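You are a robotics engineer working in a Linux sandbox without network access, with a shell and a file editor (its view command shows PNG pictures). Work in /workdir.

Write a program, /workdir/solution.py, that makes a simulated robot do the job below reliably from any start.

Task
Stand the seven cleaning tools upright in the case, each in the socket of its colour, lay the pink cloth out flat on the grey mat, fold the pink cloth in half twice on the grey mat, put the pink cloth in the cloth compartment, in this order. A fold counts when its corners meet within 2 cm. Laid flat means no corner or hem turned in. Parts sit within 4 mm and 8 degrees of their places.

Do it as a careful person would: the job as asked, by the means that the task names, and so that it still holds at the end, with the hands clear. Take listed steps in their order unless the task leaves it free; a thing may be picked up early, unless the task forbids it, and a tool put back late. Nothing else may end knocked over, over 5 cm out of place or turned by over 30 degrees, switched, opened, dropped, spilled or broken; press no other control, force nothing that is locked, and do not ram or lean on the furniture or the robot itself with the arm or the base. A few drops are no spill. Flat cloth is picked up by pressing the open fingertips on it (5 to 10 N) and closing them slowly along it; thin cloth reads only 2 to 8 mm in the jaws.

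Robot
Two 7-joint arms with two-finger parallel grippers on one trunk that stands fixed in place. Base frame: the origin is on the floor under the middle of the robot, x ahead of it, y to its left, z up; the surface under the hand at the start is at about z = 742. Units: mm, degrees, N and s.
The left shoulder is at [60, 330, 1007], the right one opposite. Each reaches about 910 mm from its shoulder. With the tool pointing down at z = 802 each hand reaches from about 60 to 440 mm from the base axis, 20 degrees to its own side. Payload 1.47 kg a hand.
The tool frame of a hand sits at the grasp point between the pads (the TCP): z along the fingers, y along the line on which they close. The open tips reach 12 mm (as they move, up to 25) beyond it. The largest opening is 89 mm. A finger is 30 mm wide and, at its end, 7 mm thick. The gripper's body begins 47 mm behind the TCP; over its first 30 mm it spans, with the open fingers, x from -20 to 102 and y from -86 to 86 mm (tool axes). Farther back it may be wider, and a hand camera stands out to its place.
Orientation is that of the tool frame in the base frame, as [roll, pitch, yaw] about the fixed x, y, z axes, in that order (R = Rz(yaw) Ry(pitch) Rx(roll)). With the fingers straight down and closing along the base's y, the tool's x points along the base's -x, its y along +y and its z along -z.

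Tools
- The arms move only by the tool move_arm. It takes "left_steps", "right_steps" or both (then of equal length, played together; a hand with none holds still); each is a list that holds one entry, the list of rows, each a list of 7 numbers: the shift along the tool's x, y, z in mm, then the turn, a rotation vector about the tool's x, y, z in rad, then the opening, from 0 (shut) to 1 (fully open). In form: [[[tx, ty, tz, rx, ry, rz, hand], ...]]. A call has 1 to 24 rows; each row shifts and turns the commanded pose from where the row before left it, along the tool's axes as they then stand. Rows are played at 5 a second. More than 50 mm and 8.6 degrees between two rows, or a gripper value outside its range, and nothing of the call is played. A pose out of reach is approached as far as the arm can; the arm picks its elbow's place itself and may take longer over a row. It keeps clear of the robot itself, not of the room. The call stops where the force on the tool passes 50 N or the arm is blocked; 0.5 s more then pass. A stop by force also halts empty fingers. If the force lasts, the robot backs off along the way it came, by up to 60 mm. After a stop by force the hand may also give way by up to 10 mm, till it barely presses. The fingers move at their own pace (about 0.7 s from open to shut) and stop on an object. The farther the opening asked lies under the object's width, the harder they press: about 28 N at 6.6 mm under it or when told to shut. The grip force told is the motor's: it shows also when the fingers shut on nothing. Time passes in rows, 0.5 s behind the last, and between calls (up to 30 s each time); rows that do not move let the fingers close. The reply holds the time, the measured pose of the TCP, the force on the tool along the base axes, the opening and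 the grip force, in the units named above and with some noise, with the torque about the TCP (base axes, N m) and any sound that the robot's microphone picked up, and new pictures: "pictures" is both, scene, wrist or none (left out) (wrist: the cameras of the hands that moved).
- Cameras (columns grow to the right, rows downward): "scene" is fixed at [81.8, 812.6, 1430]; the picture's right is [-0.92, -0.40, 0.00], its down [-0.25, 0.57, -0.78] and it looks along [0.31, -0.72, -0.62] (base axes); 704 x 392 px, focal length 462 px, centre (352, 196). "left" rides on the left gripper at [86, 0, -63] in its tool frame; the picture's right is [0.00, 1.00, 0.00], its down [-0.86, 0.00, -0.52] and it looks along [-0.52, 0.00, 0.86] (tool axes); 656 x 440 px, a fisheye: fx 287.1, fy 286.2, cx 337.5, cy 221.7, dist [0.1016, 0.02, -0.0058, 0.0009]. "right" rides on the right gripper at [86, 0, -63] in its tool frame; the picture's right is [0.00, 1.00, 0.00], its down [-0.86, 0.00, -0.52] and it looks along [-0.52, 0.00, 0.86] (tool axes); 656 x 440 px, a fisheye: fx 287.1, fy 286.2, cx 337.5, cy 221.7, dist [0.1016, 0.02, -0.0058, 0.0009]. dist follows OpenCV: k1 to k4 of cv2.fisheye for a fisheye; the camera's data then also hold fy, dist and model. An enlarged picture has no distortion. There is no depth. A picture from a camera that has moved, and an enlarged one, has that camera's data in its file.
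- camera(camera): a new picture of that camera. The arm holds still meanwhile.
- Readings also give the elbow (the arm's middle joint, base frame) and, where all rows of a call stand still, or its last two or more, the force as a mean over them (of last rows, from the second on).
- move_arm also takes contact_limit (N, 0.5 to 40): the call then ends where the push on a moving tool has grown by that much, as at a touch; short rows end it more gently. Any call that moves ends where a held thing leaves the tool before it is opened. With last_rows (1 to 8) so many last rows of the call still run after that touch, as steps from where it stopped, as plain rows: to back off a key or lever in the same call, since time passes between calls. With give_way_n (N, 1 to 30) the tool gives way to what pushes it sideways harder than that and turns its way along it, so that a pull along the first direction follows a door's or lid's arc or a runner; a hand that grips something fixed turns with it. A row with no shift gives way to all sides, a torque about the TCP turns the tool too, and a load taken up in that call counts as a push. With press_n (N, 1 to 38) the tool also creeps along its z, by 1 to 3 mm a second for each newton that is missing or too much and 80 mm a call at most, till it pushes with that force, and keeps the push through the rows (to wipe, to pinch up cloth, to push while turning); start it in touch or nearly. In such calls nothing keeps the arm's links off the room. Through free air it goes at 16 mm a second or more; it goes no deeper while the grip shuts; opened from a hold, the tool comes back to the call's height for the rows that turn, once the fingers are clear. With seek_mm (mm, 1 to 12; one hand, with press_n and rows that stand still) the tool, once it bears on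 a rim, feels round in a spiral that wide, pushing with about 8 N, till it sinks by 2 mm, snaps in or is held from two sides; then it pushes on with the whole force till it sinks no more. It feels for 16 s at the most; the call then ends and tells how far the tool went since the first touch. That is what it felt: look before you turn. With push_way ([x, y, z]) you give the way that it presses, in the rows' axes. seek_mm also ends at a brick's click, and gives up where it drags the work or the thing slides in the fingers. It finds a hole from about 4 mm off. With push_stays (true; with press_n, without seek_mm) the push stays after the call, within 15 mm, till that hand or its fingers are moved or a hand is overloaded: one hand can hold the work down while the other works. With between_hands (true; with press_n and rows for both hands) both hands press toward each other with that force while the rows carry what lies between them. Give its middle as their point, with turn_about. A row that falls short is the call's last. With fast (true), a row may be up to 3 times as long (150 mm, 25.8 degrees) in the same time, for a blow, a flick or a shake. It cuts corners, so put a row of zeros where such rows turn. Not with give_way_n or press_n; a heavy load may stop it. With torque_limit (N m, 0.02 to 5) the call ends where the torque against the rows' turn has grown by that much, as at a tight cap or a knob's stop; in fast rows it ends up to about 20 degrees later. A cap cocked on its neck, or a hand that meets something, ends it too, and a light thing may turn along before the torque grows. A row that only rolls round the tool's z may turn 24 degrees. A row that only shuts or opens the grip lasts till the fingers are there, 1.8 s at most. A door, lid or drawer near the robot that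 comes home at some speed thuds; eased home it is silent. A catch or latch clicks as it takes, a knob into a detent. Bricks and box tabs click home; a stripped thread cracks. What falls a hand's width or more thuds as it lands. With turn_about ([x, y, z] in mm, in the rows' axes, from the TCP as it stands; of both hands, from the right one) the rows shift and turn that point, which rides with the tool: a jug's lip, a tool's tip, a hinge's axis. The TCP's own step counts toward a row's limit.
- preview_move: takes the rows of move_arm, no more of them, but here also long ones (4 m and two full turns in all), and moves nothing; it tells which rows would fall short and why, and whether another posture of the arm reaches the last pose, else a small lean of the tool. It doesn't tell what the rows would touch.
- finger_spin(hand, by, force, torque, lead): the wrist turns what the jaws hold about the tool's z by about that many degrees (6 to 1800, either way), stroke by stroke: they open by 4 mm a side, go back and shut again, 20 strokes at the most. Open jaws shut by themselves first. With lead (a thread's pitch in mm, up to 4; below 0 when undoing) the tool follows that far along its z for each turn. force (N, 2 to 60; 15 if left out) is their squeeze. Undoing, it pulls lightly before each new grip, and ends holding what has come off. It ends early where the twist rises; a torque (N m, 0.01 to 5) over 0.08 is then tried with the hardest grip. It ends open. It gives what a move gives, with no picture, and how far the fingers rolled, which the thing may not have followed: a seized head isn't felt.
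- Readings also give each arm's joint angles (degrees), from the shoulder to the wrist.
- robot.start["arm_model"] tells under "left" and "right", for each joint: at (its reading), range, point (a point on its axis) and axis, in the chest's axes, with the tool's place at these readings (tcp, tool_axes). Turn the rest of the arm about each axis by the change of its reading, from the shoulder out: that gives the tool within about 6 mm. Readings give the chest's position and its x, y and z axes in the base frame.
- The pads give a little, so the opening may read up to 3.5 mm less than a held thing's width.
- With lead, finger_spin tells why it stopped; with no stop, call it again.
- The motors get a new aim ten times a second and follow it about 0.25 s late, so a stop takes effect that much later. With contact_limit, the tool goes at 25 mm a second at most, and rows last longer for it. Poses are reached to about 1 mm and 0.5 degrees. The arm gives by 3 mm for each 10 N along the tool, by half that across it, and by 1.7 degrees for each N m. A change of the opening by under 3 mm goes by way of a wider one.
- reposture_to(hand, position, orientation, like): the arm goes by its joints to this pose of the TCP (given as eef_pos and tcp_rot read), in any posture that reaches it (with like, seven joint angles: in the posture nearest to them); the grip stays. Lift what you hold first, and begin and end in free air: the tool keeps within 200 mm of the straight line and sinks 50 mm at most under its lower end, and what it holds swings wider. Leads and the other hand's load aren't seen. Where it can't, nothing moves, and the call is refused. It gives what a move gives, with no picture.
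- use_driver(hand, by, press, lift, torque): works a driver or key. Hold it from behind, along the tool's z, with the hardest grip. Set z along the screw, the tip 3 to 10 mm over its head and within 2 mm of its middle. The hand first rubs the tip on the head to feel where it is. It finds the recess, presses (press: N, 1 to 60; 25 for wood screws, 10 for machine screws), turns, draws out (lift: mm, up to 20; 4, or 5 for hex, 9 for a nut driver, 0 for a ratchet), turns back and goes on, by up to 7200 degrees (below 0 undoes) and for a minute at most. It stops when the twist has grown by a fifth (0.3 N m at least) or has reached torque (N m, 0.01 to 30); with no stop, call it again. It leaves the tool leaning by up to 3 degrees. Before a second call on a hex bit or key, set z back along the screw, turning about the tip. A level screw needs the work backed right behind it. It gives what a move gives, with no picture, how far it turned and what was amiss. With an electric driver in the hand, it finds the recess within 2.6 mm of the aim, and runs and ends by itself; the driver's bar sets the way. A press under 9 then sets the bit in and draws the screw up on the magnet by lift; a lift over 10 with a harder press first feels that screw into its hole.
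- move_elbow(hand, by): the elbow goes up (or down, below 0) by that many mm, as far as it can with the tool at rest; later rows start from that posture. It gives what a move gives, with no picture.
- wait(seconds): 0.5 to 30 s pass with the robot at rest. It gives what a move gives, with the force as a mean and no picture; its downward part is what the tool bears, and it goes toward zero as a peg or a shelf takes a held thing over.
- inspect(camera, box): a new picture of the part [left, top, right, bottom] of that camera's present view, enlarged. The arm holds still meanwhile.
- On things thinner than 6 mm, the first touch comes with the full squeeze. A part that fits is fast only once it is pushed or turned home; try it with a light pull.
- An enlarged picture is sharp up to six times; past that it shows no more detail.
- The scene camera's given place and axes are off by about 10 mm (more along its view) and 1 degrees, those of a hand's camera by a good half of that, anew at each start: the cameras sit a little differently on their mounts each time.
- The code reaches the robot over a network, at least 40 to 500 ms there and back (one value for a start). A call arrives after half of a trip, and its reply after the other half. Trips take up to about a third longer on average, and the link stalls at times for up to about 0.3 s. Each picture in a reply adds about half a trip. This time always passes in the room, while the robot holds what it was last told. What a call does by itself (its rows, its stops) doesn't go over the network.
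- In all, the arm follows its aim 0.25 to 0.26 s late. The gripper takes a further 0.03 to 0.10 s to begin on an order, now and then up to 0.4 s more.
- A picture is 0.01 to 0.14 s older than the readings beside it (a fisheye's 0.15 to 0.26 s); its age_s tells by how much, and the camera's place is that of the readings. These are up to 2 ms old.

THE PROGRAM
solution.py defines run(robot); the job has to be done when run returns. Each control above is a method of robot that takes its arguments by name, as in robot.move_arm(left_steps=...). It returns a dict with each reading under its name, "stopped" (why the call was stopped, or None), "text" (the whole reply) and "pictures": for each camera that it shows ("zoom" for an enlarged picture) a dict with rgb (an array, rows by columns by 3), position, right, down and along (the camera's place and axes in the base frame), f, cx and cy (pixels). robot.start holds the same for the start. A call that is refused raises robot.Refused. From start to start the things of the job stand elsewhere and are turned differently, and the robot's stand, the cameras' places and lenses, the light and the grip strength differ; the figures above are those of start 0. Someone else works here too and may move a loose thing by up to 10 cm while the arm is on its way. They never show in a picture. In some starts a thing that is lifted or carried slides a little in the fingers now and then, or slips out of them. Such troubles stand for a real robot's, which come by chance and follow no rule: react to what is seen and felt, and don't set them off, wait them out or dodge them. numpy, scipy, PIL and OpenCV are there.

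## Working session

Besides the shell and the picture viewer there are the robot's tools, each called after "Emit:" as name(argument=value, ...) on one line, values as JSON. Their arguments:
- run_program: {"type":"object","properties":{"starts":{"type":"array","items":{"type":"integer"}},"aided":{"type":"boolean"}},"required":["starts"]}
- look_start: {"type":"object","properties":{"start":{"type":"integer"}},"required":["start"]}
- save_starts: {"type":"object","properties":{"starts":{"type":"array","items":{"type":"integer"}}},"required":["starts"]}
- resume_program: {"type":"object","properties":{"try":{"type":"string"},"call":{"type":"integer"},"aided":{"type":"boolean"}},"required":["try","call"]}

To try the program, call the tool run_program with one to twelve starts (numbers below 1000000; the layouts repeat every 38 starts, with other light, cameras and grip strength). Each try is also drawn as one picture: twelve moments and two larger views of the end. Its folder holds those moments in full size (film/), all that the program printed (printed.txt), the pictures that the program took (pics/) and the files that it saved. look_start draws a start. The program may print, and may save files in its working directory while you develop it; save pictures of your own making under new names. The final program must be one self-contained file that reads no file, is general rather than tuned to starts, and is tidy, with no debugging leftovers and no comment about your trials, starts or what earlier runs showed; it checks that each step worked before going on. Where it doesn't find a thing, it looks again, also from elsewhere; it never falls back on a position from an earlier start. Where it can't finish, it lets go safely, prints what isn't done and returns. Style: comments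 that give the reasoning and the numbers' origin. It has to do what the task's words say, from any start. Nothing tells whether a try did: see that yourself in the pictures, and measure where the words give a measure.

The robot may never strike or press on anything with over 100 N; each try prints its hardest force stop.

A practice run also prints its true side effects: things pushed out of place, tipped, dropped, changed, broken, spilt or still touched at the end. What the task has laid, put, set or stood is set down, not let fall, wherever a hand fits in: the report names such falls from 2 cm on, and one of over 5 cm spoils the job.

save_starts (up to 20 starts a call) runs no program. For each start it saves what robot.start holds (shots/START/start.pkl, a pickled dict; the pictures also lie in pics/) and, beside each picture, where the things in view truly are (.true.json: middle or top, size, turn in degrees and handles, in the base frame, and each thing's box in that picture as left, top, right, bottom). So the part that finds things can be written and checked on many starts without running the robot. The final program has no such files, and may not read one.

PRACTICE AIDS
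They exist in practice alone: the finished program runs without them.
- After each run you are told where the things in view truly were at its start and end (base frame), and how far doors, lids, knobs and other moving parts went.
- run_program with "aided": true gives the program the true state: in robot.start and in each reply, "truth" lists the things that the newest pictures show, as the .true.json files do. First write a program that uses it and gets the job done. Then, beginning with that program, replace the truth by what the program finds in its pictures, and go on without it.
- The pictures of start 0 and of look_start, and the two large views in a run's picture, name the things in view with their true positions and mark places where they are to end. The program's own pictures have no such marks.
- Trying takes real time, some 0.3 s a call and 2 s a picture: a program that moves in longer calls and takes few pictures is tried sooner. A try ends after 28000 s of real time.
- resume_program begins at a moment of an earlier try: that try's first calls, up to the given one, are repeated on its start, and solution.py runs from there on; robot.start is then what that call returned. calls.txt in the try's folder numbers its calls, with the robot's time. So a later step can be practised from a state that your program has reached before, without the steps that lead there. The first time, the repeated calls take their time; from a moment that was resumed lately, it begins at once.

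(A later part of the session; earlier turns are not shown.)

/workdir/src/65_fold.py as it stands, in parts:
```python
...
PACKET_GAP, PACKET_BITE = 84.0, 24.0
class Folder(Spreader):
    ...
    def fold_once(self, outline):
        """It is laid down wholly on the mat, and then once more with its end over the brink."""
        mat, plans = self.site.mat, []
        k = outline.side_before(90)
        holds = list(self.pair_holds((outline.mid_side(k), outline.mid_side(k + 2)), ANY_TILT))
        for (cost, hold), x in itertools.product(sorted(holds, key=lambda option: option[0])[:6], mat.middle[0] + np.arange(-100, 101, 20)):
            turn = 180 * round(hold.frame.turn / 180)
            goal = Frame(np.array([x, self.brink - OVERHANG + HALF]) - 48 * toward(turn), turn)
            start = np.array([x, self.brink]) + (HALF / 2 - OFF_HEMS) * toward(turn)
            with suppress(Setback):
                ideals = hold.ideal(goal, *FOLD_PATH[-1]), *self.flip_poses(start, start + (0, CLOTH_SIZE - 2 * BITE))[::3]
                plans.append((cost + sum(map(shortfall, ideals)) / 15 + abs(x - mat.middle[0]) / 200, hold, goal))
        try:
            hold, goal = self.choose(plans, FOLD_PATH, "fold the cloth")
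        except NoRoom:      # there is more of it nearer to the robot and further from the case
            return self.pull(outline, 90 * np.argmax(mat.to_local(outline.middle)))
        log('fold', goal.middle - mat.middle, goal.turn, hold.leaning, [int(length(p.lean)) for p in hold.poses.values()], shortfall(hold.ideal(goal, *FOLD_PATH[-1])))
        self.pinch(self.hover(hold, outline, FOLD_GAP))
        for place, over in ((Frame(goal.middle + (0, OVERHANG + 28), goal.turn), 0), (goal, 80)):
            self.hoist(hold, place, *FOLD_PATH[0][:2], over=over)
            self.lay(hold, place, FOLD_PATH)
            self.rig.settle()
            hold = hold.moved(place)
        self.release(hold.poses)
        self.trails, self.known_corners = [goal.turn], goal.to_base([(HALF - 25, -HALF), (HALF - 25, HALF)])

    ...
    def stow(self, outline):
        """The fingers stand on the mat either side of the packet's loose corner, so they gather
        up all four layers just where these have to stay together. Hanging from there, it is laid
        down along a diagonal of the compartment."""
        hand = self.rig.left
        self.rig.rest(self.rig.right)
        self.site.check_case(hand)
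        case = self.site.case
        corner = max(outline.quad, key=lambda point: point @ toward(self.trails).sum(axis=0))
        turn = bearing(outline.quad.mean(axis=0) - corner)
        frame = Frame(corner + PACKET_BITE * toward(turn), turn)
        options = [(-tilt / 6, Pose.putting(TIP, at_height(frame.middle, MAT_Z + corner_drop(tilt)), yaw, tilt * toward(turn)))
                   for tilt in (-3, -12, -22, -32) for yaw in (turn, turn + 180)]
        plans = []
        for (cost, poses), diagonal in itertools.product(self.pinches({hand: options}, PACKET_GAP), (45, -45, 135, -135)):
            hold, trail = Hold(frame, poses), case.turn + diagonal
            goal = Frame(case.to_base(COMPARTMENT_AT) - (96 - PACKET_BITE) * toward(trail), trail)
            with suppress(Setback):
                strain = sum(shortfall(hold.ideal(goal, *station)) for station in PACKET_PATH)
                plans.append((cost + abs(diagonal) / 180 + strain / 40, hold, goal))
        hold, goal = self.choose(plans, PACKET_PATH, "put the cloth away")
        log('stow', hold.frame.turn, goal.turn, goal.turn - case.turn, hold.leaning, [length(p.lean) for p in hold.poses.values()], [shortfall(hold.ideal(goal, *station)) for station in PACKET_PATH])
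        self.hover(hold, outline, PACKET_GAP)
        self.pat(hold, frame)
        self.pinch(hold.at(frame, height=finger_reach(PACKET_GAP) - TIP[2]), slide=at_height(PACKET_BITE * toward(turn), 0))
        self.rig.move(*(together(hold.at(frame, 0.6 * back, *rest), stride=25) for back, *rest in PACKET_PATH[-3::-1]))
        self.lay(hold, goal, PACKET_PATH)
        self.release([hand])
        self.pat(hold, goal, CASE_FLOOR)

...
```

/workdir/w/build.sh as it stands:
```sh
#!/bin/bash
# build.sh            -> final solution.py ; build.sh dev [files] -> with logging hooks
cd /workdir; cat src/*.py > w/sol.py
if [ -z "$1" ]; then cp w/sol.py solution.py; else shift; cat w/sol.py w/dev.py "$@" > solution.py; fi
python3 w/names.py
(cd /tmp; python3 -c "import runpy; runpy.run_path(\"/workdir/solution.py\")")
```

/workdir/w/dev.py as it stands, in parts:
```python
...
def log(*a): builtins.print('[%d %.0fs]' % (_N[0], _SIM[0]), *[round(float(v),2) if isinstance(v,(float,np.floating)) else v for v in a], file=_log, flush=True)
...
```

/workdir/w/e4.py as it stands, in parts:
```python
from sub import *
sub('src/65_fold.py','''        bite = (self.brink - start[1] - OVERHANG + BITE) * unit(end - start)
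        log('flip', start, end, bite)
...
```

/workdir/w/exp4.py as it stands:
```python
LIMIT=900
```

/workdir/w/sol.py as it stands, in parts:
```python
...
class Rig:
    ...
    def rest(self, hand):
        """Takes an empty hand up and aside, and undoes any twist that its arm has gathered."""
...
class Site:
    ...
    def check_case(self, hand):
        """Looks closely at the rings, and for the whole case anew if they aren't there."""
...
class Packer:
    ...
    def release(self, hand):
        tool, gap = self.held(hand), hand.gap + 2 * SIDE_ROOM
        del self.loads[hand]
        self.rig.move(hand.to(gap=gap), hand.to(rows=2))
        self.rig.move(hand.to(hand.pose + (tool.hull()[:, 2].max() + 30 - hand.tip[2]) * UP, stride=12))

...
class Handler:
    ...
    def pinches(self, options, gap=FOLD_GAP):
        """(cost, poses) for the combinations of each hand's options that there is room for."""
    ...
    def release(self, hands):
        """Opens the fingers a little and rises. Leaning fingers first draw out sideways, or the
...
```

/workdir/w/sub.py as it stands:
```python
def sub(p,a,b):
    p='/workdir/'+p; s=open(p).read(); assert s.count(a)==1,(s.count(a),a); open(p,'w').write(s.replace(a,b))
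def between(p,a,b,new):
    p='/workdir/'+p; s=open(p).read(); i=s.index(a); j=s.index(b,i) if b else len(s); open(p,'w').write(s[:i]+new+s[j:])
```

```bash
cd /workdir/w; python3 - <<'E'
from sub import sub
f='src/65_fold.py'
sub(f,'''        hand = self.rig.left
        self.rig.rest(self.rig.right)
        self.site.check_case(hand)
''','''        self.rig.rest(self.rig.right)
        self.site.check_case(self.rig.left)
''')
sub(f,'''        plans = []
        for (cost, poses), diagonal in itertools.product(self.pinches({hand: options}, PACKET_GAP), (45, -45, 135, -135)):
''','''        pinches = [(cost - hand.side / 2, poses) for hand in self.rig.hands for cost, poses in self.pinches({hand: options}, PACKET_GAP)]
        plans = []
        for (cost, poses), diagonal in itertools.product(pinches, (45, -45, 135, -135)):
''')
sub(f,'''        self.release([hand])
        self.pat''','''        self.release(hold.poses)
        self.pat''')
sub(f,"log('stow', hold","log('stow', [h.side for h in hold.poses], case.middle, hold")
E
cd ..; w/build.sh dev w/hooks.py w/exp4.py; cd w; (OFF="[-20,0]" timeout 200 python3 t12.py 16 2>&1 | tail -2 &  timeout 200 python3 t12.py 18 19 21 2>&1 | tail -3 & timeout 200 python3 t12.py 23 24 25 32 2>&1 | tail -4; wait)
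```

```text
16 [ 660. -255.] fold [-88 -76] 0 1 [12 20] 39.0 [0, 0, 0, 0, 0, 0, 0] stow [-1] [709 109] -134.7 -34.0 -135.0 1 [3] [60 57 51 36 24 21] sim 133 cpu 1
18 [ 410. -155.] fold [8 -76] 180 1 [12 12] 0.0 [0, 0, 0, 0, 0, 0, 0] stow [1] [525 218] -45.3 116.0 45.0 1 [3] [0 0 0 0 0 0] sim 140 cpu 1
19 [510. -55.] fold [-32 -76] 180 1 [12 12] 0.0 [0, 0, 0, 0, 0, 0, 0] stow [1] [659 352] -45.3 254.0 135.0 1 [3] [0 0 0 0 0 0] sim 136 cpu 0
21 [ 560. -155.] fold [-52 -76] 180 1 [12 12] 15.0 [0, 0, 0, 0, 0, 0, 0] stow [1] [642 218] -45.3 76.0 45.0 1 [3] [12 6 0 0 0 0] sim 139 cpu 0
23 [ 510. -155.] fold [-52 -76] 180 1 [12 12] 6.0 [0, 0, 0, 0, 0, 0, 0] stow [1] [567 224] -45.3 -135.0 -45.0 1 [3] [0 0 0 0 0 0] sim 138 cpu 1
24 [ 610. -155.] fold [-52 -76] 180 1 [12 12] 30.0 [0, 0, 0, 0, 0, 0, 0] stow [1] [729 246] -45.3 117.0 135.0 1 [3] [0 0 0 0 3 12] sim 139 cpu 0
25 [ 610. -105.] fold [-52 -76] 180 1 [12 12] 27.0 [0, 0, 0, 0, 0, 0, 0] stow [1] [766 273] -45.3 -127.0 45.0 1 [3] [0 0 0 0 0 0] sim 137 cpu 0
32 [560. -55.] fold [-52 -76] 180 1 [12 12] 6.0 [0, 0, 0, 0, 0, 0, 0] stow [1] [593 320] -45.3 139.0 45.0 1 [3] [0 0 0 0 0 0] sim 138 cpu 0
```

Emit:
run_program(starts=[70,95,92,47,48,50,52,53,56,59,61,62], aided=true)

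```text
start 70: the program crashed; ended at 1476 s after 870 calls; force stops 1, the hardest at 50 N; side effects: kit cloth is still touched; picture: runs/086_start70/film.png
truly, at the start (base frame, mm): black kit case middle [593.0, 320.0, 755.0], turned 94.0 degrees; blue screen spray middle [417.0, 249.0, 788.0], turned -13.0 degrees; red air duster middle [522.0, 533.0, 792.0], turned -153.0 degrees; purple dropper bottle middle [399.0, 51.0, 781.0], turned -137.0 degrees; yellow keyboard brush middle [446.0, 326.0, 783.0], turned -111.0 degrees; green gel pot middle [425.0, 502.0, 768.0], turned 69.0 degrees; orange swab tube middle [491.0, 167.0, 752.0], turned -178.0 degrees; teal lens pen middle [454.0, 555.0, 778.0], turned -127.0 degrees; pink cloth middle [577.0, -49.0, 762.0], its own corners [[543.0, 37.0, 751.0], [571.0, -42.0, 743.0], [524.0, -82.0, 752.0], [648.0, 21.0, 743.0]], 27% lying open; grey mat top [560.0, -55.0, 742.0], turned -90.0 degrees; cloth compartment top [590.0, 375.0, 746.0], turned 94.0 degrees; teal t-shirt middle [389.0, 936.0, 784.0], its own corners (two of the hem, then the upper outer ends) [[295.0, 928.0, 744.0], [399.0, 955.0, 742.0], [308.0, 808.0, 752.0], [320.0, 996.0, 741.0]], the middle of its top edge [499.0, 904.0, 744.0], 12% lying open
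truly, at the end (base frame, mm): black kit case middle [593.0, 320.0, 755.0], turned 94.0 degrees; blue screen spray middle [541.0, 194.0, 794.0], turned -37.0 degrees; red air duster middle [601.0, 198.0, 798.0], turned -148.0 degrees; purple dropper bottle middle [663.0, 201.0, 785.0], turned -108.0 degrees; yellow keyboard brush middle [529.0, 246.0, 789.0], turned -113.0 degrees; green gel pot middle [575.0, 250.0, 774.0], turned 21.0 degrees; orange swab tube middle [625.0, 254.0, 788.0], turned 114.0 degrees; teal lens pen middle [666.0, 255.0, 784.0], turned 154.0 degrees; pink cloth middle [454.0, -82.0, 748.0], its own corners [[396.0, -220.0, 745.0], [395.0, 50.0, 754.0], [391.0, 56.0, 743.0], [392.0, -219.0, 744.0]], 47% lying open; grey mat top [560.0, -55.0, 742.0], turned -90.0 degrees; cloth compartment top [590.0, 375.0, 746.0], turned 94.0 degrees
truly, parts that move: light switch rocker turns from -7 (shut) to 7 (open) degrees: 7 at the start, 7 to 7 on the way, 7 at the end
Traceback (most recent call last):
  File "solution.py", line 2265, in run
    stowed = packed and persist(folder.step, folder.let_go, 36)
                        ~~~~~~~^^^^^^^^^^^^^^^^^^^^^^^^^^^^^^^^
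  File "solution.py", line 2255, in persist
    if step():
       ~~~~^^
  File "solution.py", line 2229, in step
    self.fold_once(outline)
    ~~~~~~~~~~~~~~^^^^^^^^^
  File "solution.py", line 2328, in g
    r = f(*a, **k); after(r, *a, **k); return r
  File "solution.py", line 2117, in fold_once
    self.lay(hold, place, FOLD_PATH)
    ~~~~~~~~^^^^^^^^^^^^^^^^^^^^^^^^
  File "solution.py", line 2340, in g
    def g(*a, **k): before(*a, **k); return f(*a, **k)
                                            ~^^^^^^^^^
  File "solution.py", line 2328, in g
    r = f(*a, **k); after(r, *a, **k); return r
                    ~~~~~^^^^^^^^^^^^
  File "solution.py", line 2375, in <lambda>
    _hook(Handler,'lay',lambda r,s,hold,g,path:path==FOLD_PATH and rel(s.site,'ONCE',g))
                                                                   ~~~^^^^^^^^^^^^^^^^^
  File "solution.py", line 2373, in rel
    C=ctruth(); log(name,'max',max(cspread()[0],default=0),np.c_[goal.to_local(C),C[:,2]-742].round().astype(int).tolist(),'top',TRUTH['pink cloth']['top_z']-742)
                                                                                                                                 ~~~~~^^^^^^^^^^^^^^
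KeyError: 'pink cloth'

start 95: the program crashed; ended at 680 s after 390 calls; force stops 0; side effects: kit cloth is still touched; picture: runs/086_start95/film.png
truly, at the start (base frame, mm): black kit case middle [659.0, 353.0, 755.0], turned 119.0 degrees; blue screen spray middle [372.0, 205.0, 788.0], turned -168.0 degrees; red air duster middle [423.0, 340.0, 792.0], turned 12.0 degrees; purple dropper bottle middle [349.0, 79.0, 781.0], turned -91.0 degrees; yellow keyboard brush middle [338.0, 393.0, 783.0], turned -73.0 degrees; green gel pot middle [418.0, 459.0, 768.0], turned -41.0 degrees; orange swab tube middle [345.0, 496.0, 782.0], turned 91.0 degrees; teal lens pen middle [425.0, 163.0, 750.0], turned 179.0 degrees; pink cloth middle [496.0, -84.0, 762.0], its own corners [[428.0, -37.0, 759.0], [480.0, -79.0, 743.0], [452.0, -138.0, 744.0], [548.0, 4.0, 743.0]], 26% lying open; grey mat top [510.0, -55.0, 742.0], turned -90.0 degrees; cloth compartment top [633.0, 401.0, 746.0], turned 119.0 degrees
truly, at the end (base frame, mm): black kit case middle [653.0, 349.0, 755.0], turned 118.0 degrees; blue screen spray middle [656.0, 213.0, 794.0], turned -156.0 degrees; red air duster middle [711.0, 241.0, 798.0], turned 59.0 degrees; purple dropper bottle middle [765.0, 271.0, 785.0], turned -136.0 degrees; yellow keyboard brush middle [624.0, 256.0, 789.0], turned -56.0 degrees; green gel pot middle [666.0, 277.0, 774.0], turned -67.0 degrees; orange swab tube middle [709.0, 300.0, 788.0], turned 72.0 degrees; teal lens pen middle [745.0, 321.0, 784.0], turned -61.0 degrees; pink cloth middle [449.0, -81.0, 748.0], its own corners [[388.0, -218.0, 743.0], [388.0, 59.0, 743.0], [390.0, 55.0, 745.0], [389.0, -218.0, 746.0]], 46%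 lying open; grey mat top [510.0, -55.0, 742.0], turned -90.0 degrees; cloth compartment top [628.0, 398.0, 746.0], turned 118.0 degrees
truly, parts that move: light switch rocker turns from -7 (shut) to 7 (open) degrees: 7 at the start, 7 to 7 on the way, 7 at the end
Traceback (most recent call last):
  File "solution.py", line 2265, in run
    stowed = packed and persist(folder.step, folder.let_go, 36)
                        ~~~~~~~^^^^^^^^^^^^^^^^^^^^^^^^^^^^^^^^
  File "solution.py", line 2255, in persist
    if step():
       ~~~~^^
  File "solution.py", line 2229, in step
    self.fold_once(outline)
    ~~~~~~~~~~~~~~^^^^^^^^^
  File "solution.py", line 2328, in g
    r = f(*a, **k); after(r, *a, **k); return r
  File "solution.py", line 2117, in fold_once
    self.lay(hold, place, FOLD_PATH)
    ~~~~~~~~^^^^^^^^^^^^^^^^^^^^^^^^
  File "solution.py", line 2340, in g
    def g(*a, **k): before(*a, **k); return f(*a, **k)
                                            ~^^^^^^^^^
  File "solution.py", line 2328, in g
    r = f(*a, **k); after(r, *a, **k); return r
                    ~~~~~^^^^^^^^^^^^
  File "solution.py", line 2375, in <lambda>
    _hook(Handler,'lay',lambda r,s,hold,g,path:path==FOLD_PATH and rel(s.site,'ONCE',g))
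                                                                   ~~~^^^^^^^^^^^^^^^^^
  File "solution.py", line 2373, in rel
    C=ctruth(); log(name,'max',max(cspread()[0],default=0),np.c_[goal.to_local(C),C[:,2]-742].round().astype(int).tolist(),'top',TRUTH['pink cloth']['top_z']-742)
                                                                                                                                 ~~~~~^^^^^^^^^^^^^^
KeyError: 'pink cloth'

start 92: the program crashed; ended at 797 s after 448 calls; force stops 0; side effects: kit cloth is still touched; picture: runs/086_start92/film.png
truly, at the start (base frame, mm): black kit case middle [709.0, 109.0, 755.0], turned 101.0 degrees; blue screen spray middle [519.0, -80.0, 790.0], turned -90.0 degrees; red air duster middle [511.0, 335.0, 792.0], turned -143.0 degrees; purple dropper bottle middle [547.0, 26.0, 779.0], turned -122.0 degrees; yellow keyboard brush middle [517.0, 82.0, 783.0], turned -77.0 degrees; green gel pot middle [645.0, 350.0, 768.0], turned -175.0 degrees; orange swab tube middle [558.0, 207.0, 782.0], turned 16.0 degrees; teal lens pen middle [494.0, 1.0, 778.0], turned 67.0 degrees; pink cloth middle [659.0, -293.0, 764.0], its own corners [[574.0, -268.0, 754.0], [629.0, -322.0, 743.0], [652.0, -365.0, 750.0], [685.0, -213.0, 743.0]], 23% lying open; grey mat top [660.0, -255.0, 742.0], turned -90.0 degrees; cloth compartment top [699.0, 163.0, 746.0], turned 101.0 degrees
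truly, at the end (base frame, mm): black kit case middle [708.0, 107.0, 755.0], turned 101.0 degrees; blue screen spray middle [670.0, -25.0, 794.0], turned -50.0 degrees; red air duster middle [730.0, -14.0, 798.0], turned -150.0 degrees; purple dropper bottle middle [792.0, 0.0, 785.0], turned -170.0 degrees; yellow keyboard brush middle [653.0, 26.0, 789.0], turned -40.0 degrees; green gel pot middle [699.0, 35.0, 774.0], turned 159.0 degrees; orange swab tube middle [747.0, 44.0, 788.0], turned 29.0 degrees; teal lens pen middle [790.0, 52.0, 784.0], turned 83.0 degrees; pink cloth middle [621.0, -281.0, 748.0], its own corners [[678.0, -136.0, 745.0], [690.0, -153.0, 743.0], [673.0, -430.0, 745.0], [682.0, -411.0, 743.0]], 48% lying open; grey mat top [660.0, -255.0, 742.0], turned -90.0 degrees; cloth compartment top [698.0, 161.0, 746.0], turned 101.0 degrees
Traceback (most recent call last):
  File "solution.py", line 2265, in run
    stowed = packed and persist(folder.step, folder.let_go, 36)
                        ~~~~~~~^^^^^^^^^^^^^^^^^^^^^^^^^^^^^^^^
  File "solution.py", line 2255, in persist
    if step():
       ~~~~^^
  File "solution.py", line 2229, in step
    self.fold_once(outline)
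    ~~~~~~~~~~~~~~^^^^^^^^^
  File "solution.py", line 2328, in g
    r = f(*a, **k); after(r, *a, **k); return r
  File "solution.py", line 2117, in fold_once
    self.lay(hold, place, FOLD_PATH)
    ~~~~~~~~^^^^^^^^^^^^^^^^^^^^^^^^
  File "solution.py", line 2340, in g
    def g(*a, **k): before(*a, **k); return f(*a, **k)
                                            ~^^^^^^^^^
  File "solution.py", line 2328, in g
    r = f(*a, **k); after(r, *a, **k); return r
                    ~~~~~^^^^^^^^^^^^
  File "solution.py", line 2375, in <lambda>
    _hook(Handler,'lay',lambda r,s,hold,g,path:path==FOLD_PATH and rel(s.site,'ONCE',g))
                                                                   ~~~^^^^^^^^^^^^^^^^^
  File "solution.py", line 2373, in rel
    C=ctruth(); log(name,'max',max(cspread()[0],default=0),np.c_[goal.to_local(C),C[:,2]-742].round().astype(int).tolist(),'top',TRUTH['pink cloth']['top_z']-742)
                                                                                                                                 ~~~~~^^^^^^^^^^^^^^
KeyError: 'pink cloth'

start 47: the program crashed; ended at 722 s after 411 calls; force stops 0; side effects: kit cloth is still touched; picture: runs/086_start47/film.png
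truly, at the start (base frame, mm): black kit case middle [580.0, 220.0, 755.0], turned -74.0 degrees; blue screen spray middle [399.0, 236.0, 788.0], turned -19.0 degrees; red air duster middle [460.0, 444.0, 792.0], turned 116.0 degrees; purple dropper bottle middle [333.0, 117.0, 779.0], turned -136.0 degrees; yellow keyboard brush middle [421.0, 291.0, 783.0], turned -114.0 degrees; green gel pot middle [369.0, 367.0, 768.0], turned 124.0 degrees; orange swab tube middle [402.0, 175.0, 782.0], turned 165.0 degrees; teal lens pen middle [400.0, 84.0, 778.0], turned 121.0 degrees; pink cloth middle [501.0, -100.0, 762.0], its own corners [[445.0, -28.0, 758.0], [492.0, -92.0, 743.0], [451.0, -143.0, 754.0], [560.0, -18.0, 743.0]], 26% lying open; grey mat top [510.0, -155.0, 742.0], turned -90.0 degrees; cloth compartment top [595.0, 167.0, 746.0], turned -74.0 degrees
truly, at the end (base frame, mm): black kit case middle [577.0, 218.0, 755.0], turned -74.0 degrees; blue screen spray middle [603.0, 353.0, 794.0], turned -15.0 degrees; red air duster middle [543.0, 336.0, 798.0], turned 136.0 degrees; purple dropper bottle middle [483.0, 319.0, 785.0], turned -97.0 degrees; yellow keyboard brush middle [624.0, 303.0, 789.0], turned -131.0 degrees; green gel pot middle [581.0, 291.0, 774.0], turned 113.0 degrees; orange swab tube middle [532.0, 277.0, 788.0], turned -164.0 degrees; teal lens pen middle [492.0, 265.0, 784.0], turned 122.0 degrees; pink cloth middle [413.0, -183.0, 749.0], its own corners [[352.0, -46.0, 745.0], [355.0, -54.0, 757.0], [351.0, -319.0, 754.0], [355.0, -320.0, 749.0]], 46% lying open; grey mat top [510.0, -155.0, 742.0], turned -90.0 degrees; cloth compartment top [593.0, 165.0, 746.0], turned -74.0 degrees
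truly, parts that move: light switch rocker turns from -7 (shut) to 7 (open) degrees: 7 at the start, 7 to 7 on the way, 7 at the end
Traceback (most recent call last):
  File "solution.py", line 2265, in run
    stowed = packed and persist(folder.step, folder.let_go, 36)
                        ~~~~~~~^^^^^^^^^^^^^^^^^^^^^^^^^^^^^^^^
  File "solution.py", line 2255, in persist
    if step():
       ~~~~^^
  File "solution.py", line 2229, in step
    self.fold_once(outline)
    ~~~~~~~~~~~~~~^^^^^^^^^
  File "solution.py", line 2328, in g
    r = f(*a, **k); after(r, *a, **k); return r
  File "solution.py", line 2117, in fold_once
    self.lay(hold, place, FOLD_PATH)
    ~~~~~~~~^^^^^^^^^^^^^^^^^^^^^^^^
  File "solution.py", line 2340, in g
    def g(*a, **k): before(*a, **k); return f(*a, **k)
                                            ~^^^^^^^^^
  File "solution.py", line 2328, in g
    r = f(*a, **k); after(r, *a, **k); return r
                    ~~~~~^^^^^^^^^^^^
  File "solution.py", line 2375, in <lambda>
    _hook(Handler,'lay',lambda r,s,hold,g,path:path==FOLD_PATH and rel(s.site,'ONCE',g))
                                                                   ~~~^^^^^^^^^^^^^^^^^
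  File "solution.py", line 2373, in rel
    C=ctruth(); log(name,'max',max(cspread()[0],default=0),np.c_[goal.to_local(C),C[:,2]-742].round().astype(int).tolist(),'top',TRUTH['pink cloth']['top_z']-742)
                                                                                                                                 ~~~~~^^^^^^^^^^^^^^
KeyError: 'pink cloth'

start 48: the program crashed; ended at 1172 s after 640 calls; force stops 0; side effects: kit cloth is still touched; picture: runs/086_start48/film.png
truly, at the start (base frame, mm): black kit case middle [681.0, 278.0, 755.0], turned -108.0 degrees; blue screen spray middle [447.0, 105.0, 788.0], turned -157.0 degrees; red air duster middle [493.0, 511.0, 792.0], turned 150.0 degrees; purple dropper bottle middle [489.0, 290.0, 779.0], turned 87.0 degrees; yellow keyboard brush middle [418.0, 296.0, 783.0], turned -93.0 degrees; green gel pot middle [486.0, 405.0, 768.0], turned 77.0 degrees; orange swab tube middle [421.0, 466.0, 782.0], turned 34.0 degrees; teal lens pen middle [475.0, 162.0, 778.0], turned -31.0 degrees; pink cloth middle [575.0, -145.0, 762.0], its own corners [[519.0, -71.0, 754.0], [561.0, -137.0, 745.0], [524.0, -190.0, 747.0], [643.0, -75.0, 743.0]], 27% lying open; grey mat top [560.0, -105.0, 742.0], turned -90.0 degrees; cloth compartment top [665.0, 225.0, 746.0], turned -108.0 degrees
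truly, at the end (base frame, mm): black kit case middle [681.0, 278.0, 755.0], turned -108.0 degrees; blue screen spray middle [777.0, 377.0, 794.0], turned -101.0 degrees; red air duster middle [718.0, 395.0, 798.0], turned 140.0 degrees; purple dropper bottle middle [660.0, 412.0, 785.0], turned 101.0 degrees; yellow keyboard brush middle [768.0, 322.0, 789.0], turned -102.0 degrees; green gel pot middle [725.0, 337.0, 774.0], turned 67.0 degrees; orange swab tube middle [678.0, 351.0, 788.0], turned 8.0 degrees; teal lens pen middle [636.0, 364.0, 784.0], turned 9.0 degrees; pink cloth middle [459.0, -132.0, 748.0], its own corners [[397.0, -272.0, 743.0], [398.0, 7.0, 743.0], [400.0, 7.0, 744.0], [400.0, -267.0, 745.0]], 44% lying open; grey mat top [560.0, -105.0, 742.0], turned -90.0 degrees; cloth compartment top [665.0, 225.0, 746.0], turned -108.0 degrees
truly, parts that move: light switch rocker turns from -7 (shut) to 7 (open) degrees: 7 at the start, 7 to 7 on the way, 7 at the end
Traceback (most recent call last):
  File "solution.py", line 2265, in run
    stowed = packed and persist(folder.step, folder.let_go, 36)
                        ~~~~~~~^^^^^^^^^^^^^^^^^^^^^^^^^^^^^^^^
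  File "solution.py", line 2255, in persist
    if step():
       ~~~~^^
  File "solution.py", line 2229, in step
    self.fold_once(outline)
    ~~~~~~~~~~~~~~^^^^^^^^^
  File "solution.py", line 2328, in g
    r = f(*a, **k); after(r, *a, **k); return r
  File "solution.py", line 2117, in fold_once
    self.lay(hold, place, FOLD_PATH)
    ~~~~~~~~^^^^^^^^^^^^^^^^^^^^^^^^
  File "solution.py", line 2340, in g
    def g(*a, **k): before(*a, **k); return f(*a, **k)
                                            ~^^^^^^^^^
  File "solution.py", line 2328, in g
    r = f(*a, **k); after(r, *a, **k); return r
                    ~~~~~^^^^^^^^^^^^
  File "solution.py", line 2375, in <lambda>
    _hook(Handler,'lay',lambda r,s,hold,g,path:path==FOLD_PATH and rel(s.site,'ONCE',g))
                                                                   ~~~^^^^^^^^^^^^^^^^^
  File "solution.py", line 2373, in rel
    C=ctruth(); log(name,'max',max(cspread()[0],default=0),np.c_[goal.to_local(C),C[:,2]-742].round().astype(int).tolist(),'top',TRUTH['pink cloth']['top_z']-742)
                                                                                                                                 ~~~~~^^^^^^^^^^^^^^
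KeyError: 'pink cloth'

start 50: the program crashed; ended at 562 s after 342 calls; force stops 0; side effects: kit cloth is still touched; picture: runs/086_start50/film.png
truly, at the start (base frame, mm): black kit case middle [613.0, 196.0, 755.0], turned -111.0 degrees; blue screen spray middle [375.0, 185.0, 788.0], turned 136.0 degrees; red air duster middle [474.0, 436.0, 792.0], turned 46.0 degrees; purple dropper bottle middle [412.0, 122.0, 779.0], turned 77.0 degrees; yellow keyboard brush middle [348.0, 250.0, 783.0], turned -53.0 degrees; green gel pot middle [412.0, 442.0, 768.0], turned -175.0 degrees; orange swab tube middle [420.0, -23.0, 784.0], turned -53.0 degrees; teal lens pen middle [364.0, 383.0, 778.0], turned 110.0 degrees; pink cloth middle [520.0, -104.0, 764.0], its own corners [[450.0, -54.0, 755.0], [507.0, -97.0, 743.0], [481.0, -142.0, 759.0], [559.0, -21.0, 743.0]], 23% lying open; grey mat top [510.0, -155.0, 742.0], turned -90.0 degrees; cloth compartment top [594.0, 145.0, 746.0], turned -111.0 degrees
truly, at the end (base frame, mm): black kit case middle [613.0, 194.0, 755.0], turned -111.0 degrees; blue screen spray middle [715.0, 286.0, 794.0], turned -161.0 degrees; red air duster middle [655.0, 307.0, 798.0], turned 33.0 degrees; purple dropper bottle middle [599.0, 330.0, 785.0], turned 108.0 degrees; yellow keyboard brush middle [702.0, 233.0, 789.0], turned -48.0 degrees; green gel pot middle [659.0, 250.0, 774.0], turned 153.0 degrees; orange swab tube middle [613.0, 267.0, 788.0], turned -15.0 degrees; teal lens pen middle [573.0, 283.0, 784.0], turned 112.0 degrees; pink cloth middle [411.0, -181.0, 749.0], its own corners [[348.0, -318.0, 743.0], [348.0, -42.0, 743.0], [350.0, -43.0, 745.0], [350.0, -311.0, 745.0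]], 45% lying open; grey mat top [510.0, -155.0, 742.0], turned -90.0 degrees; cloth compartment top [593.0, 142.0, 746.0], turned -111.0 degrees
truly, parts that move: light switch rocker turns from -7 (shut) to 7 (open) degrees: 7 at the start, 7 to 7 on the way, 7 at the end
Traceback (most recent call last):
  File "solution.py", line 2265, in run
    stowed = packed and persist(folder.step, folder.let_go, 36)
                        ~~~~~~~^^^^^^^^^^^^^^^^^^^^^^^^^^^^^^^^
  File "solution.py", line 2255, in persist
    if step():
       ~~~~^^
  File "solution.py", line 2229, in step
    self.fold_once(outline)
    ~~~~~~~~~~~~~~^^^^^^^^^
  File "solution.py", line 2328, in g
    r = f(*a, **k); after(r, *a, **k); return r
  File "solution.py", line 2117, in fold_once
    self.lay(hold, place, FOLD_PATH)
    ~~~~~~~~^^^^^^^^^^^^^^^^^^^^^^^^
  File "solution.py", line 2340, in g
    def g(*a, **k): before(*a, **k); return f(*a, **k)
                                            ~^^^^^^^^^
  File "solution.py", line 2328, in g
    r = f(*a, **k); after(r, *a, **k); return r
                    ~~~~~^^^^^^^^^^^^
  File "solution.py", line 2375, in <lambda>
    _hook(Handler,'lay',lambda r,s,hold,g,path:path==FOLD_PATH and rel(s.site,'ONCE',g))
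                                                                   ~~~^^^^^^^^^^^^^^^^^
  File "solution.py", line 2373, in rel
    C=ctruth(); log(name,'max',max(cspread()[0],default=0),np.c_[goal.to_local(C),C[:,2]-742].round().astype(int).tolist(),'top',TRUTH['pink cloth']['top_z']-742)
                                                                                                                                 ~~~~~^^^^^^^^^^^^^^
KeyError: 'pink cloth'

start 52: the program crashed; ended at 541 s after 339 calls; force stops 0; side effects: kit cloth is still touched; picture: runs/086_start52/film.png
truly, at the start (base frame, mm): black kit case middle [667.0, 318.0, 755.0], turned -40.0 degrees; blue screen spray middle [397.0, 540.0, 788.0], turned -128.0 degrees; red air duster middle [400.0, 466.0, 792.0], turned 49.0 degrees; purple dropper bottle middle [426.0, 44.0, 781.0], turned -155.0 degrees; yellow keyboard brush middle [455.0, 342.0, 783.0], turned -78.0 degrees; green gel pot middle [563.0, 528.0, 768.0], turned -169.0 degrees; orange swab tube middle [459.0, 187.0, 782.0], turned -136.0 degrees; teal lens pen middle [402.0, 180.0, 778.0], turned 172.0 degrees; pink cloth middle [566.0, -32.0, 762.0], its own corners [[504.0, 32.0, 751.0], [555.0, -21.0, 743.0], [517.0, -69.0, 760.0], [623.0, 56.0, 743.0]], 26% lying open; grey mat top [560.0, -55.0, 742.0], turned -90.0 degrees; cloth compartment top [709.0, 282.0, 746.0], turned -40.0 degrees
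truly, at the end (base frame, mm): black kit case middle [667.0, 318.0, 755.0], turned -40.0 degrees; blue screen spray middle [614.0, 443.0, 794.0], turned -156.0 degrees; red air duster middle [575.0, 397.0, 798.0], turned 98.0 degrees; purple dropper bottle middle [535.0, 350.0, 785.0], turned -115.0 degrees; yellow keyboard brush middle [659.0, 416.0, 789.0], turned -30.0 degrees; green gel pot middle [630.0, 380.0, 774.0], turned 173.0 degrees; orange swab tube middle [598.0, 342.0, 788.0], turned -80.0 degrees; teal lens pen middle [571.0, 310.0, 784.0], turned -167.0 degrees; pink cloth middle [458.0, -82.0, 748.0], its own corners [[396.0, -220.0, 743.0], [396.0, 59.0, 743.0], [396.0, 57.0, 745.0], [398.0, -222.0, 744.0]], 44% lying open; grey mat top [560.0, -55.0, 742.0], turned -90.0 degrees; cloth compartment top [709.0, 282.0, 746.0], turned -40.0 degrees
truly, parts that move: light switch rocker turns from -7 (shut) to 7 (open) degrees: 7 at the start, 7 to 7 on the way, 7 at the end
Traceback (most recent call last):
  File "solution.py", line 2265, in run
    stowed = packed and persist(folder.step, folder.let_go, 36)
                        ~~~~~~~^^^^^^^^^^^^^^^^^^^^^^^^^^^^^^^^
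  File "solution.py", line 2255, in persist
    if step():
       ~~~~^^
  File "solution.py", line 2229, in step
    self.fold_once(outline)
    ~~~~~~~~~~~~~~^^^^^^^^^
  File "solution.py", line 2328, in g
    r = f(*a, **k); after(r, *a, **k); return r
  File "solution.py", line 2117, in fold_once
    self.lay(hold, place, FOLD_PATH)
    ~~~~~~~~^^^^^^^^^^^^^^^^^^^^^^^^
  File "solution.py", line 2340, in g
    def g(*a, **k): before(*a, **k); return f(*a, **k)
                                            ~^^^^^^^^^
  File "solution.py", line 2328, in g
    r = f(*a, **k); after(r, *a, **k); return r
                    ~~~~~^^^^^^^^^^^^
  File "solution.py", line 2375, in <lambda>
    _hook(Handler,'lay',lambda r,s,hold,g,path:path==FOLD_PATH and rel(s.site,'ONCE',g))
                                                                   ~~~^^^^^^^^^^^^^^^^^
  File "solution.py", line 2373, in rel
    C=ctruth(); log(name,'max',max(cspread()[0],default=0),np.c_[goal.to_local(C),C[:,2]-742].round().astype(int).tolist(),'top',TRUTH['pink cloth']['top_z']-742)
                                                                                                                                 ~~~~~^^^^^^^^^^^^^^
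KeyError: 'pink cloth'

start 53: the program crashed; ended at 821 s after 463 calls; force stops 0; side effects: kit cloth is still touched; picture: runs/086_start53/film.png
truly, at the start (base frame, mm): black kit case middle [663.0, 305.0, 755.0], turned -24.0 degrees; blue screen spray middle [463.0, 62.0, 790.0], turned 124.0 degrees; red air duster middle [444.0, 204.0, 792.0], turned 50.0 degrees; purple dropper bottle middle [429.0, 130.0, 779.0], turned 107.0 degrees; yellow keyboard brush middle [419.0, 382.0, 783.0], turned -97.0 degrees; green gel pot middle [515.0, 500.0, 768.0], turned 93.0 degrees; orange swab tube middle [395.0, 328.0, 782.0], turned -145.0 degrees; teal lens pen middle [393.0, 226.0, 778.0], turned -5.0 degrees; pink cloth middle [533.0, -114.0, 762.0], its own corners [[458.0, -63.0, 758.0], [515.0, -107.0, 743.0], [490.0, -162.0, 751.0], [582.0, -20.0, 743.0]], 26% lying open; grey mat top [560.0, -105.0, 742.0], turned -90.0 degrees; cloth compartment top [713.0, 282.0, 746.0], turned -24.0 degrees
truly, at the end (base frame, mm): black kit case middle [661.0, 305.0, 755.0], turned -24.0 degrees; blue screen spray middle [576.0, 412.0, 794.0], turned 167.0 degrees; red air duster middle [550.0, 355.0, 798.0], turned 156.0 degrees; purple dropper bottle middle [524.0, 299.0, 785.0], turned -165.0 degrees; yellow keyboard brush middle [627.0, 397.0, 789.0], turned -49.0 degrees; green gel pot middle [607.0, 356.0, 774.0], turned 73.0 degrees; orange swab tube middle [589.0, 310.0, 788.0], turned -91.0 degrees; teal lens pen middle [570.0, 271.0, 784.0], turned 5.0 degrees; pink cloth middle [457.0, -133.0, 748.0], its own corners [[404.0, 11.0, 747.0], [397.0, -264.0, 743.0], [400.0, -279.0, 750.0], [386.0, -3.0, 752.0]],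 49% lying open; grey mat top [560.0, -105.0, 742.0], turned -90.0 degrees; cloth compartment top [712.0, 282.0, 746.0], turned -24.0 degrees
truly, parts that move: light switch rocker turns from -7 (shut) to 7 (open) degrees: 7 at the start, 7 to 7 on the way, 7 at the end
Traceback (most recent call last):
  File "solution.py", line 2265, in run
    stowed = packed and persist(folder.step, folder.let_go, 36)
                        ~~~~~~~^^^^^^^^^^^^^^^^^^^^^^^^^^^^^^^^
  File "solution.py", line 2255, in persist
    if step():
       ~~~~^^
  File "solution.py", line 2229, in step
    self.fold_once(outline)
    ~~~~~~~~~~~~~~^^^^^^^^^
  File "solution.py", line 2328, in g
    r = f(*a, **k); after(r, *a, **k); return r
  File "solution.py", line 2117, in fold_once
    self.lay(hold, place, FOLD_PATH)
    ~~~~~~~~^^^^^^^^^^^^^^^^^^^^^^^^
  File "solution.py", line 2340, in g
    def g(*a, **k): before(*a, **k); return f(*a, **k)
                                            ~^^^^^^^^^
  File "solution.py", line 2328, in g
    r = f(*a, **k); after(r, *a, **k); return r
                    ~~~~~^^^^^^^^^^^^
  File "solution.py", line 2375, in <lambda>
    _hook(Handler,'lay',lambda r,s,hold,g,path:path==FOLD_PATH and rel(s.site,'ONCE',g))
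                                                                   ~~~^^^^^^^^^^^^^^^^^
  File "solution.py", line 2373, in rel
    C=ctruth(); log(name,'max',max(cspread()[0],default=0),np.c_[goal.to_local(C),C[:,2]-742].round().astype(int).tolist(),'top',TRUTH['pink cloth']['top_z']-742)
                                                                                                                                 ~~~~~^^^^^^^^^^^^^^
KeyError: 'pink cloth'

start 56: the program crashed; ended at 552 s after 342 calls; force stops 0; side effects: kit cloth is still touched; picture: runs/086_start56/film.png
truly, at the start (base frame, mm): black kit case middle [526.0, 218.0, 755.0], turned 71.0 degrees; blue screen spray middle [293.0, 158.0, 788.0], turned -6.0 degrees; red air duster middle [345.0, 415.0, 792.0], turned 170.0 degrees; purple dropper bottle middle [294.0, 208.0, 779.0], turned 97.0 degrees; yellow keyboard brush middle [309.0, 326.0, 783.0], turned -118.0 degrees; green gel pot middle [271.0, 460.0, 768.0], turned -163.0 degrees; orange swab tube middle [327.0, 72.0, 782.0], turned -122.0 degrees; teal lens pen middle [406.0, 438.0, 778.0], turned -164.0 degrees; pink cloth middle [442.0, -214.0, 762.0], its own corners [[364.0, -175.0, 756.0], [420.0, -201.0, 743.0], [410.0, -270.0, 766.0], [460.0, -119.0, 743.0]], 26% lying open; grey mat top [410.0, -155.0, 742.0], turned -90.0 degrees; cloth compartment top [544.0, 270.0, 746.0], turned 71.0 degrees; light switch rocker middle [736.0, -330.0, 1143.0], turned to 7.0 degrees (shut -7.0, open 7.0)
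truly, at the end (base frame, mm): black kit case middle [526.0, 218.0, 755.0], turned 71.0 degrees; blue screen spray middle [426.0, 124.0, 794.0], turned -34.0 degrees; red air duster middle [486.0, 104.0, 798.0], turned 154.0 degrees; purple dropper bottle middle [544.0, 83.0, 785.0], turned 50.0 degrees; yellow keyboard brush middle [438.0, 175.0, 789.0], turned 157.0 degrees; green gel pot middle [481.0, 162.0, 774.0], turned -132.0 degrees; orange swab tube middle [527.0, 145.0, 788.0], turned -98.0 degrees; teal lens pen middle [568.0, 129.0, 784.0], turned -168.0 degrees; pink cloth middle [371.0, -180.0, 749.0], its own corners [[308.0, -39.0, 743.0], [308.0, -40.0, 748.0], [309.0, -319.0, 744.0], [311.0, -316.0, 743.0]], 47% lying open; grey mat top [410.0, -155.0, 742.0], turned -90.0 degrees; cloth compartment top [544.0, 270.0, 746.0], turned 71.0 degrees
truly, parts that move: light switch rocker turns from -7 (shut) to 7 (open) degrees: 7 at the start, 7 to 7 on the way, 7 at the end
Traceback (most recent call last):
  File "solution.py", line 2265, in run
    stowed = packed and persist(folder.step, folder.let_go, 36)
                        ~~~~~~~^^^^^^^^^^^^^^^^^^^^^^^^^^^^^^^^
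  File "solution.py", line 2255, in persist
    if step():
       ~~~~^^
  File "solution.py", line 2229, in step
    self.fold_once(outline)
    ~~~~~~~~~~~~~~^^^^^^^^^
  File "solution.py", line 2328, in g
    r = f(*a, **k); after(r, *a, **k); return r
  File "solution.py", line 2117, in fold_once
    self.lay(hold, place, FOLD_PATH)
    ~~~~~~~~^^^^^^^^^^^^^^^^^^^^^^^^
  File "solution.py", line 2340, in g
    def g(*a, **k): before(*a, **k); return f(*a, **k)
                                            ~^^^^^^^^^
  File "solution.py", line 2328, in g
    r = f(*a, **k); after(r, *a, **k); return r
                    ~~~~~^^^^^^^^^^^^
  File "solution.py", line 2375, in <lambda>
    _hook(Handler,'lay',lambda r,s,hold,g,path:path==FOLD_PATH and rel(s.site,'ONCE',g))
                                                                   ~~~^^^^^^^^^^^^^^^^^
  File "solution.py", line 2373, in rel
    C=ctruth(); log(name,'max',max(cspread()[0],default=0),np.c_[goal.to_local(C),C[:,2]-742].round().astype(int).tolist(),'top',TRUTH['pink cloth']['top_z']-742)
                                                                                                                                 ~~~~~^^^^^^^^^^^^^^
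KeyError: 'pink cloth'

start 59: the program crashed; ended at 773 s after 388 calls; force stops 0; side effects: kit cloth is still touched; picture: runs/086_start59/film.png
truly, at the start (base frame, mm): black kit case middle [642.0, 218.0, 755.0], turned 31.0 degrees; blue screen spray middle [453.0, 451.0, 788.0], turned 13.0 degrees; red air duster middle [395.0, 369.0, 792.0], turned -105.0 degrees; purple dropper bottle middle [496.0, -17.0, 781.0], turned 85.0 degrees; yellow keyboard brush middle [380.0, 178.0, 783.0], turned -103.0 degrees; green gel pot middle [381.0, 435.0, 768.0], turned -140.0 degrees; orange swab tube middle [588.0, 454.0, 782.0], turned -11.0 degrees; teal lens pen middle [635.0, 442.0, 778.0], turned -100.0 degrees; pink cloth middle [515.0, -141.0, 762.0], its own corners [[431.0, -120.0, 757.0], [482.0, -159.0, 743.0], [501.0, -196.0, 746.0], [540.0, -44.0, 743.0]], 25% lying open; grey mat top [560.0, -155.0, 742.0], turned -90.0 degrees; cloth compartment top [689.0, 247.0, 746.0], turned 31.0 degrees
truly, at the end (base frame, mm): black kit case middle [640.0, 217.0, 755.0], turned 31.0 degrees; blue screen spray middle [504.0, 207.0, 794.0], turned -8.0 degrees; red air duster middle [536.0, 155.0, 798.0], turned -145.0 degrees; purple dropper bottle middle [568.0, 101.0, 785.0], turned 99.0 degrees; yellow keyboard brush middle [547.0, 241.0, 789.0], turned -130.0 degrees; green gel pot middle [569.0, 203.0, 774.0], turned 145.0 degrees; orange swab tube middle [595.0, 159.0, 788.0], turned -65.0 degrees; teal lens pen middle [617.0, 123.0, 784.0], turned -132.0 degrees; pink cloth middle [459.0, -179.0, 749.0], its own corners [[396.0, -41.0, 751.0], [398.0, -45.0, 748.0], [402.0, -317.0, 744.0], [399.0, -313.0, 757.0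]], 46% lying open; grey mat top [560.0, -155.0, 742.0], turned -90.0 degrees; cloth compartment top [687.0, 245.0, 746.0], turned 31.0 degrees
truly, parts that move: light switch rocker turns from -7 (shut) to 7 (open) degrees: 7 at the start, 7 to 7 on the way, 7 at the end
Traceback (most recent call last):
  File "solution.py", line 2265, in run
    stowed = packed and persist(folder.step, folder.let_go, 36)
                        ~~~~~~~^^^^^^^^^^^^^^^^^^^^^^^^^^^^^^^^
  File "solution.py", line 2255, in persist
    if step():
       ~~~~^^
  File "solution.py", line 2229, in step
    self.fold_once(outline)
    ~~~~~~~~~~~~~~^^^^^^^^^
  File "solution.py", line 2328, in g
    r = f(*a, **k); after(r, *a, **k); return r
  File "solution.py", line 2117, in fold_once
    self.lay(hold, place, FOLD_PATH)
    ~~~~~~~~^^^^^^^^^^^^^^^^^^^^^^^^
  File "solution.py", line 2340, in g
    def g(*a, **k): before(*a, **k); return f(*a, **k)
                                            ~^^^^^^^^^
  File "solution.py", line 2328, in g
    r = f(*a, **k); after(r, *a, **k); return r
                    ~~~~~^^^^^^^^^^^^
  File "solution.py", line 2375, in <lambda>
    _hook(Handler,'lay',lambda r,s,hold,g,path:path==FOLD_PATH and rel(s.site,'ONCE',g))
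                                                                   ~~~^^^^^^^^^^^^^^^^^
  File "solution.py", line 2373, in rel
    C=ctruth(); log(name,'max',max(cspread()[0],default=0),np.c_[goal.to_local(C),C[:,2]-742].round().astype(int).tolist(),'top',TRUTH['pink cloth']['top_z']-742)
                                                                                                                                 ~~~~~^^^^^^^^^^^^^^
KeyError: 'pink cloth'

start 61: the program crashed; ended at 587 s after 323 calls; force stops 0; side effects: kit cloth is still touched; picture: runs/086_start61/film.png
truly, at the start (base frame, mm): black kit case middle [567.0, 224.0, 755.0], turned -90.0 degrees; blue screen spray middle [357.0, 141.0, 788.0], turned -120.0 degrees; red air duster middle [545.0, 463.0, 792.0], turned -51.0 degrees; purple dropper bottle middle [376.0, -103.0, 781.0], turned -155.0 degrees; yellow keyboard brush middle [342.0, 218.0, 783.0], turned -89.0 degrees; green gel pot middle [378.0, 394.0, 768.0], turned 89.0 degrees; orange swab tube middle [359.0, 77.0, 782.0], turned 168.0 degrees; teal lens pen middle [428.0, 157.0, 778.0], turned 179.0 degrees; pink cloth middle [540.0, -142.0, 762.0], its own corners [[475.0, -80.0, 759.0], [529.0, -133.0, 745.0], [491.0, -191.0, 750.0], [600.0, -62.0, 743.0]], 25% lying open; grey mat top [510.0, -155.0, 742.0], turned -90.0 degrees; cloth compartment top [567.0, 169.0, 746.0], turned -90.0 degrees
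truly, at the end (base frame, mm): black kit case middle [561.0, 221.0, 755.0], turned -90.0 degrees; blue screen spray middle [623.0, 341.0, 794.0], turned -128.0 degrees; red air duster middle [563.0, 342.0, 798.0], turned -44.0 degrees; purple dropper bottle middle [500.0, 344.0, 785.0], turned -99.0 degrees; yellow keyboard brush middle [629.0, 288.0, 789.0], turned -71.0 degrees; green gel pot middle [584.0, 290.0, 774.0], turned 73.0 degrees; orange swab tube middle [536.0, 291.0, 788.0], turned -157.0 degrees; teal lens pen middle [493.0, 292.0, 784.0], turned -118.0 degrees; pink cloth middle [410.0, -183.0, 747.0], its own corners [[351.0, -322.0, 743.0], [347.0, -45.0, 743.0], [349.0, -45.0, 745.0], [349.0, -318.0, 745.0]], 45% lying open; grey mat top [510.0, -155.0, 742.0], turned -90.0 degrees; cloth compartment top [560.0, 166.0, 746.0], turned -90.0 degrees
truly, parts that move: light switch rocker turns from -7 (shut) to 7 (open) degrees: 7 at the start, 7 to 7 on the way, 7 at the end
Traceback (most recent call last):
  File "solution.py", line 2265, in run
    stowed = packed and persist(folder.step, folder.let_go, 36)
                        ~~~~~~~^^^^^^^^^^^^^^^^^^^^^^^^^^^^^^^^
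  File "solution.py", line 2255, in persist
    if step():
       ~~~~^^
  File "solution.py", line 2229, in step
    self.fold_once(outline)
    ~~~~~~~~~~~~~~^^^^^^^^^
  File "solution.py", line 2328, in g
    r = f(*a, **k); after(r, *a, **k); return r
  File "solution.py", line 2117, in fold_once
    self.lay(hold, place, FOLD_PATH)
    ~~~~~~~~^^^^^^^^^^^^^^^^^^^^^^^^
  File "solution.py", line 2340, in g
    def g(*a, **k): before(*a, **k); return f(*a, **k)
                                            ~^^^^^^^^^
  File "solution.py", line 2328, in g
    r = f(*a, **k); after(r, *a, **k); return r
                    ~~~~~^^^^^^^^^^^^
  File "solution.py", line 2375, in <lambda>
    _hook(Handler,'lay',lambda r,s,hold,g,path:path==FOLD_PATH and rel(s.site,'ONCE',g))
                                                                   ~~~^^^^^^^^^^^^^^^^^
  File "solution.py", line 2373, in rel
    C=ctruth(); log(name,'max',max(cspread()[0],default=0),np.c_[goal.to_local(C),C[:,2]-742].round().astype(int).tolist(),'top',TRUTH['pink cloth']['top_z']-742)
                                                                                                                                 ~~~~~^^^^^^^^^^^^^^
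KeyError: 'pink cloth'

start 62: the program crashed; ended at 869 s after 463 calls; force stops 0; side effects: kit cloth is still touched; picture: runs/086_start62/film.png
truly, at the start (base frame, mm): black kit case middle [729.0, 245.0, 755.0], turned -18.0 degrees; blue screen spray middle [514.0, 87.0, 788.0], turned 170.0 degrees; red air duster middle [454.0, 445.0, 792.0], turned -135.0 degrees; purple dropper bottle middle [462.0, 76.0, 779.0], turned 58.0 degrees; yellow keyboard brush middle [505.0, 335.0, 783.0], turned -68.0 degrees; green gel pot middle [517.0, 400.0, 768.0], turned 171.0 degrees; orange swab tube middle [626.0, 80.0, 782.0], turned -95.0 degrees; teal lens pen middle [489.0, 277.0, 778.0], turned -99.0 degrees; pink cloth middle [620.0, -102.0, 761.0], its own corners [[538.0, -55.0, 760.0], [597.0, -94.0, 743.0], [589.0, -167.0, 757.0], [664.0, -21.0, 743.0]], 26% lying open; grey mat top [610.0, -155.0, 742.0], turned -90.0 degrees; cloth compartment top [781.0, 228.0, 746.0], turned -18.0 degrees
truly, at the end (base frame, mm): black kit case middle [729.0, 245.0, 755.0], turned -18.0 degrees; blue screen spray middle [633.0, 343.0, 794.0], turned -160.0 degrees; red air duster middle [614.0, 283.0, 798.0], turned 127.0 degrees; purple dropper bottle middle [594.0, 225.0, 785.0], turned 59.0 degrees; yellow keyboard brush middle [684.0, 332.0, 789.0], turned -19.0 degrees; green gel pot middle [670.0, 288.0, 774.0], turned -153.0 degrees; orange swab tube middle [656.0, 241.0, 788.0], turned -17.0 degrees; teal lens pen middle [643.0, 201.0, 784.0], turned -104.0 degrees; pink cloth middle [513.0, -180.0, 750.0], its own corners [[451.0, -317.0, 747.0], [453.0, -45.0, 743.0], [454.0, -44.0, 744.0], [452.0, -316.0, 749.0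]], 44% lying open; grey mat top [610.0, -155.0, 742.0], turned -90.0 degrees; cloth compartment top [781.0, 228.0, 746.0], turned -18.0 degrees
truly, parts that move: light switch rocker turns from -7 (shut) to 7 (open) degrees: 7 at the start, 7 to 7 on the way, 7 at the end
Traceback (most recent call last):
  File "solution.py", line 2265, in run
    stowed = packed and persist(folder.step, folder.let_go, 36)
                        ~~~~~~~^^^^^^^^^^^^^^^^^^^^^^^^^^^^^^^^
  File "solution.py", line 2255, in persist
    if step():
       ~~~~^^
  File "solution.py", line 2229, in step
    self.fold_once(outline)
    ~~~~~~~~~~~~~~^^^^^^^^^
  File "solution.py", line 2328, in g
    r = f(*a, **k); after(r, *a, **k); return r
  File "solution.py", line 2117, in fold_once
    self.lay(hold, place, FOLD_PATH)
    ~~~~~~~~^^^^^^^^^^^^^^^^^^^^^^^^
  File "solution.py", line 2340, in g
    def g(*a, **k): before(*a, **k); return f(*a, **k)
                                            ~^^^^^^^^^
  File "solution.py", line 2328, in g
    r = f(*a, **k); after(r, *a, **k); return r
                    ~~~~~^^^^^^^^^^^^
  File "solution.py", line 2375, in <lambda>
    _hook(Handler,'lay',lambda r,s,hold,g,path:path==FOLD_PATH and rel(s.site,'ONCE',g))
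                                                                   ~~~^^^^^^^^^^^^^^^^^
  File "solution.py", line 2373, in rel
    C=ctruth(); log(name,'max',max(cspread()[0],default=0),np.c_[goal.to_local(C),C[:,2]-742].round().astype(int).tolist(),'top',TRUTH['pink cloth']['top_z']-742)
                                                                                                                                 ~~~~~^^^^^^^^^^^^^^
KeyError: 'pink cloth'
```

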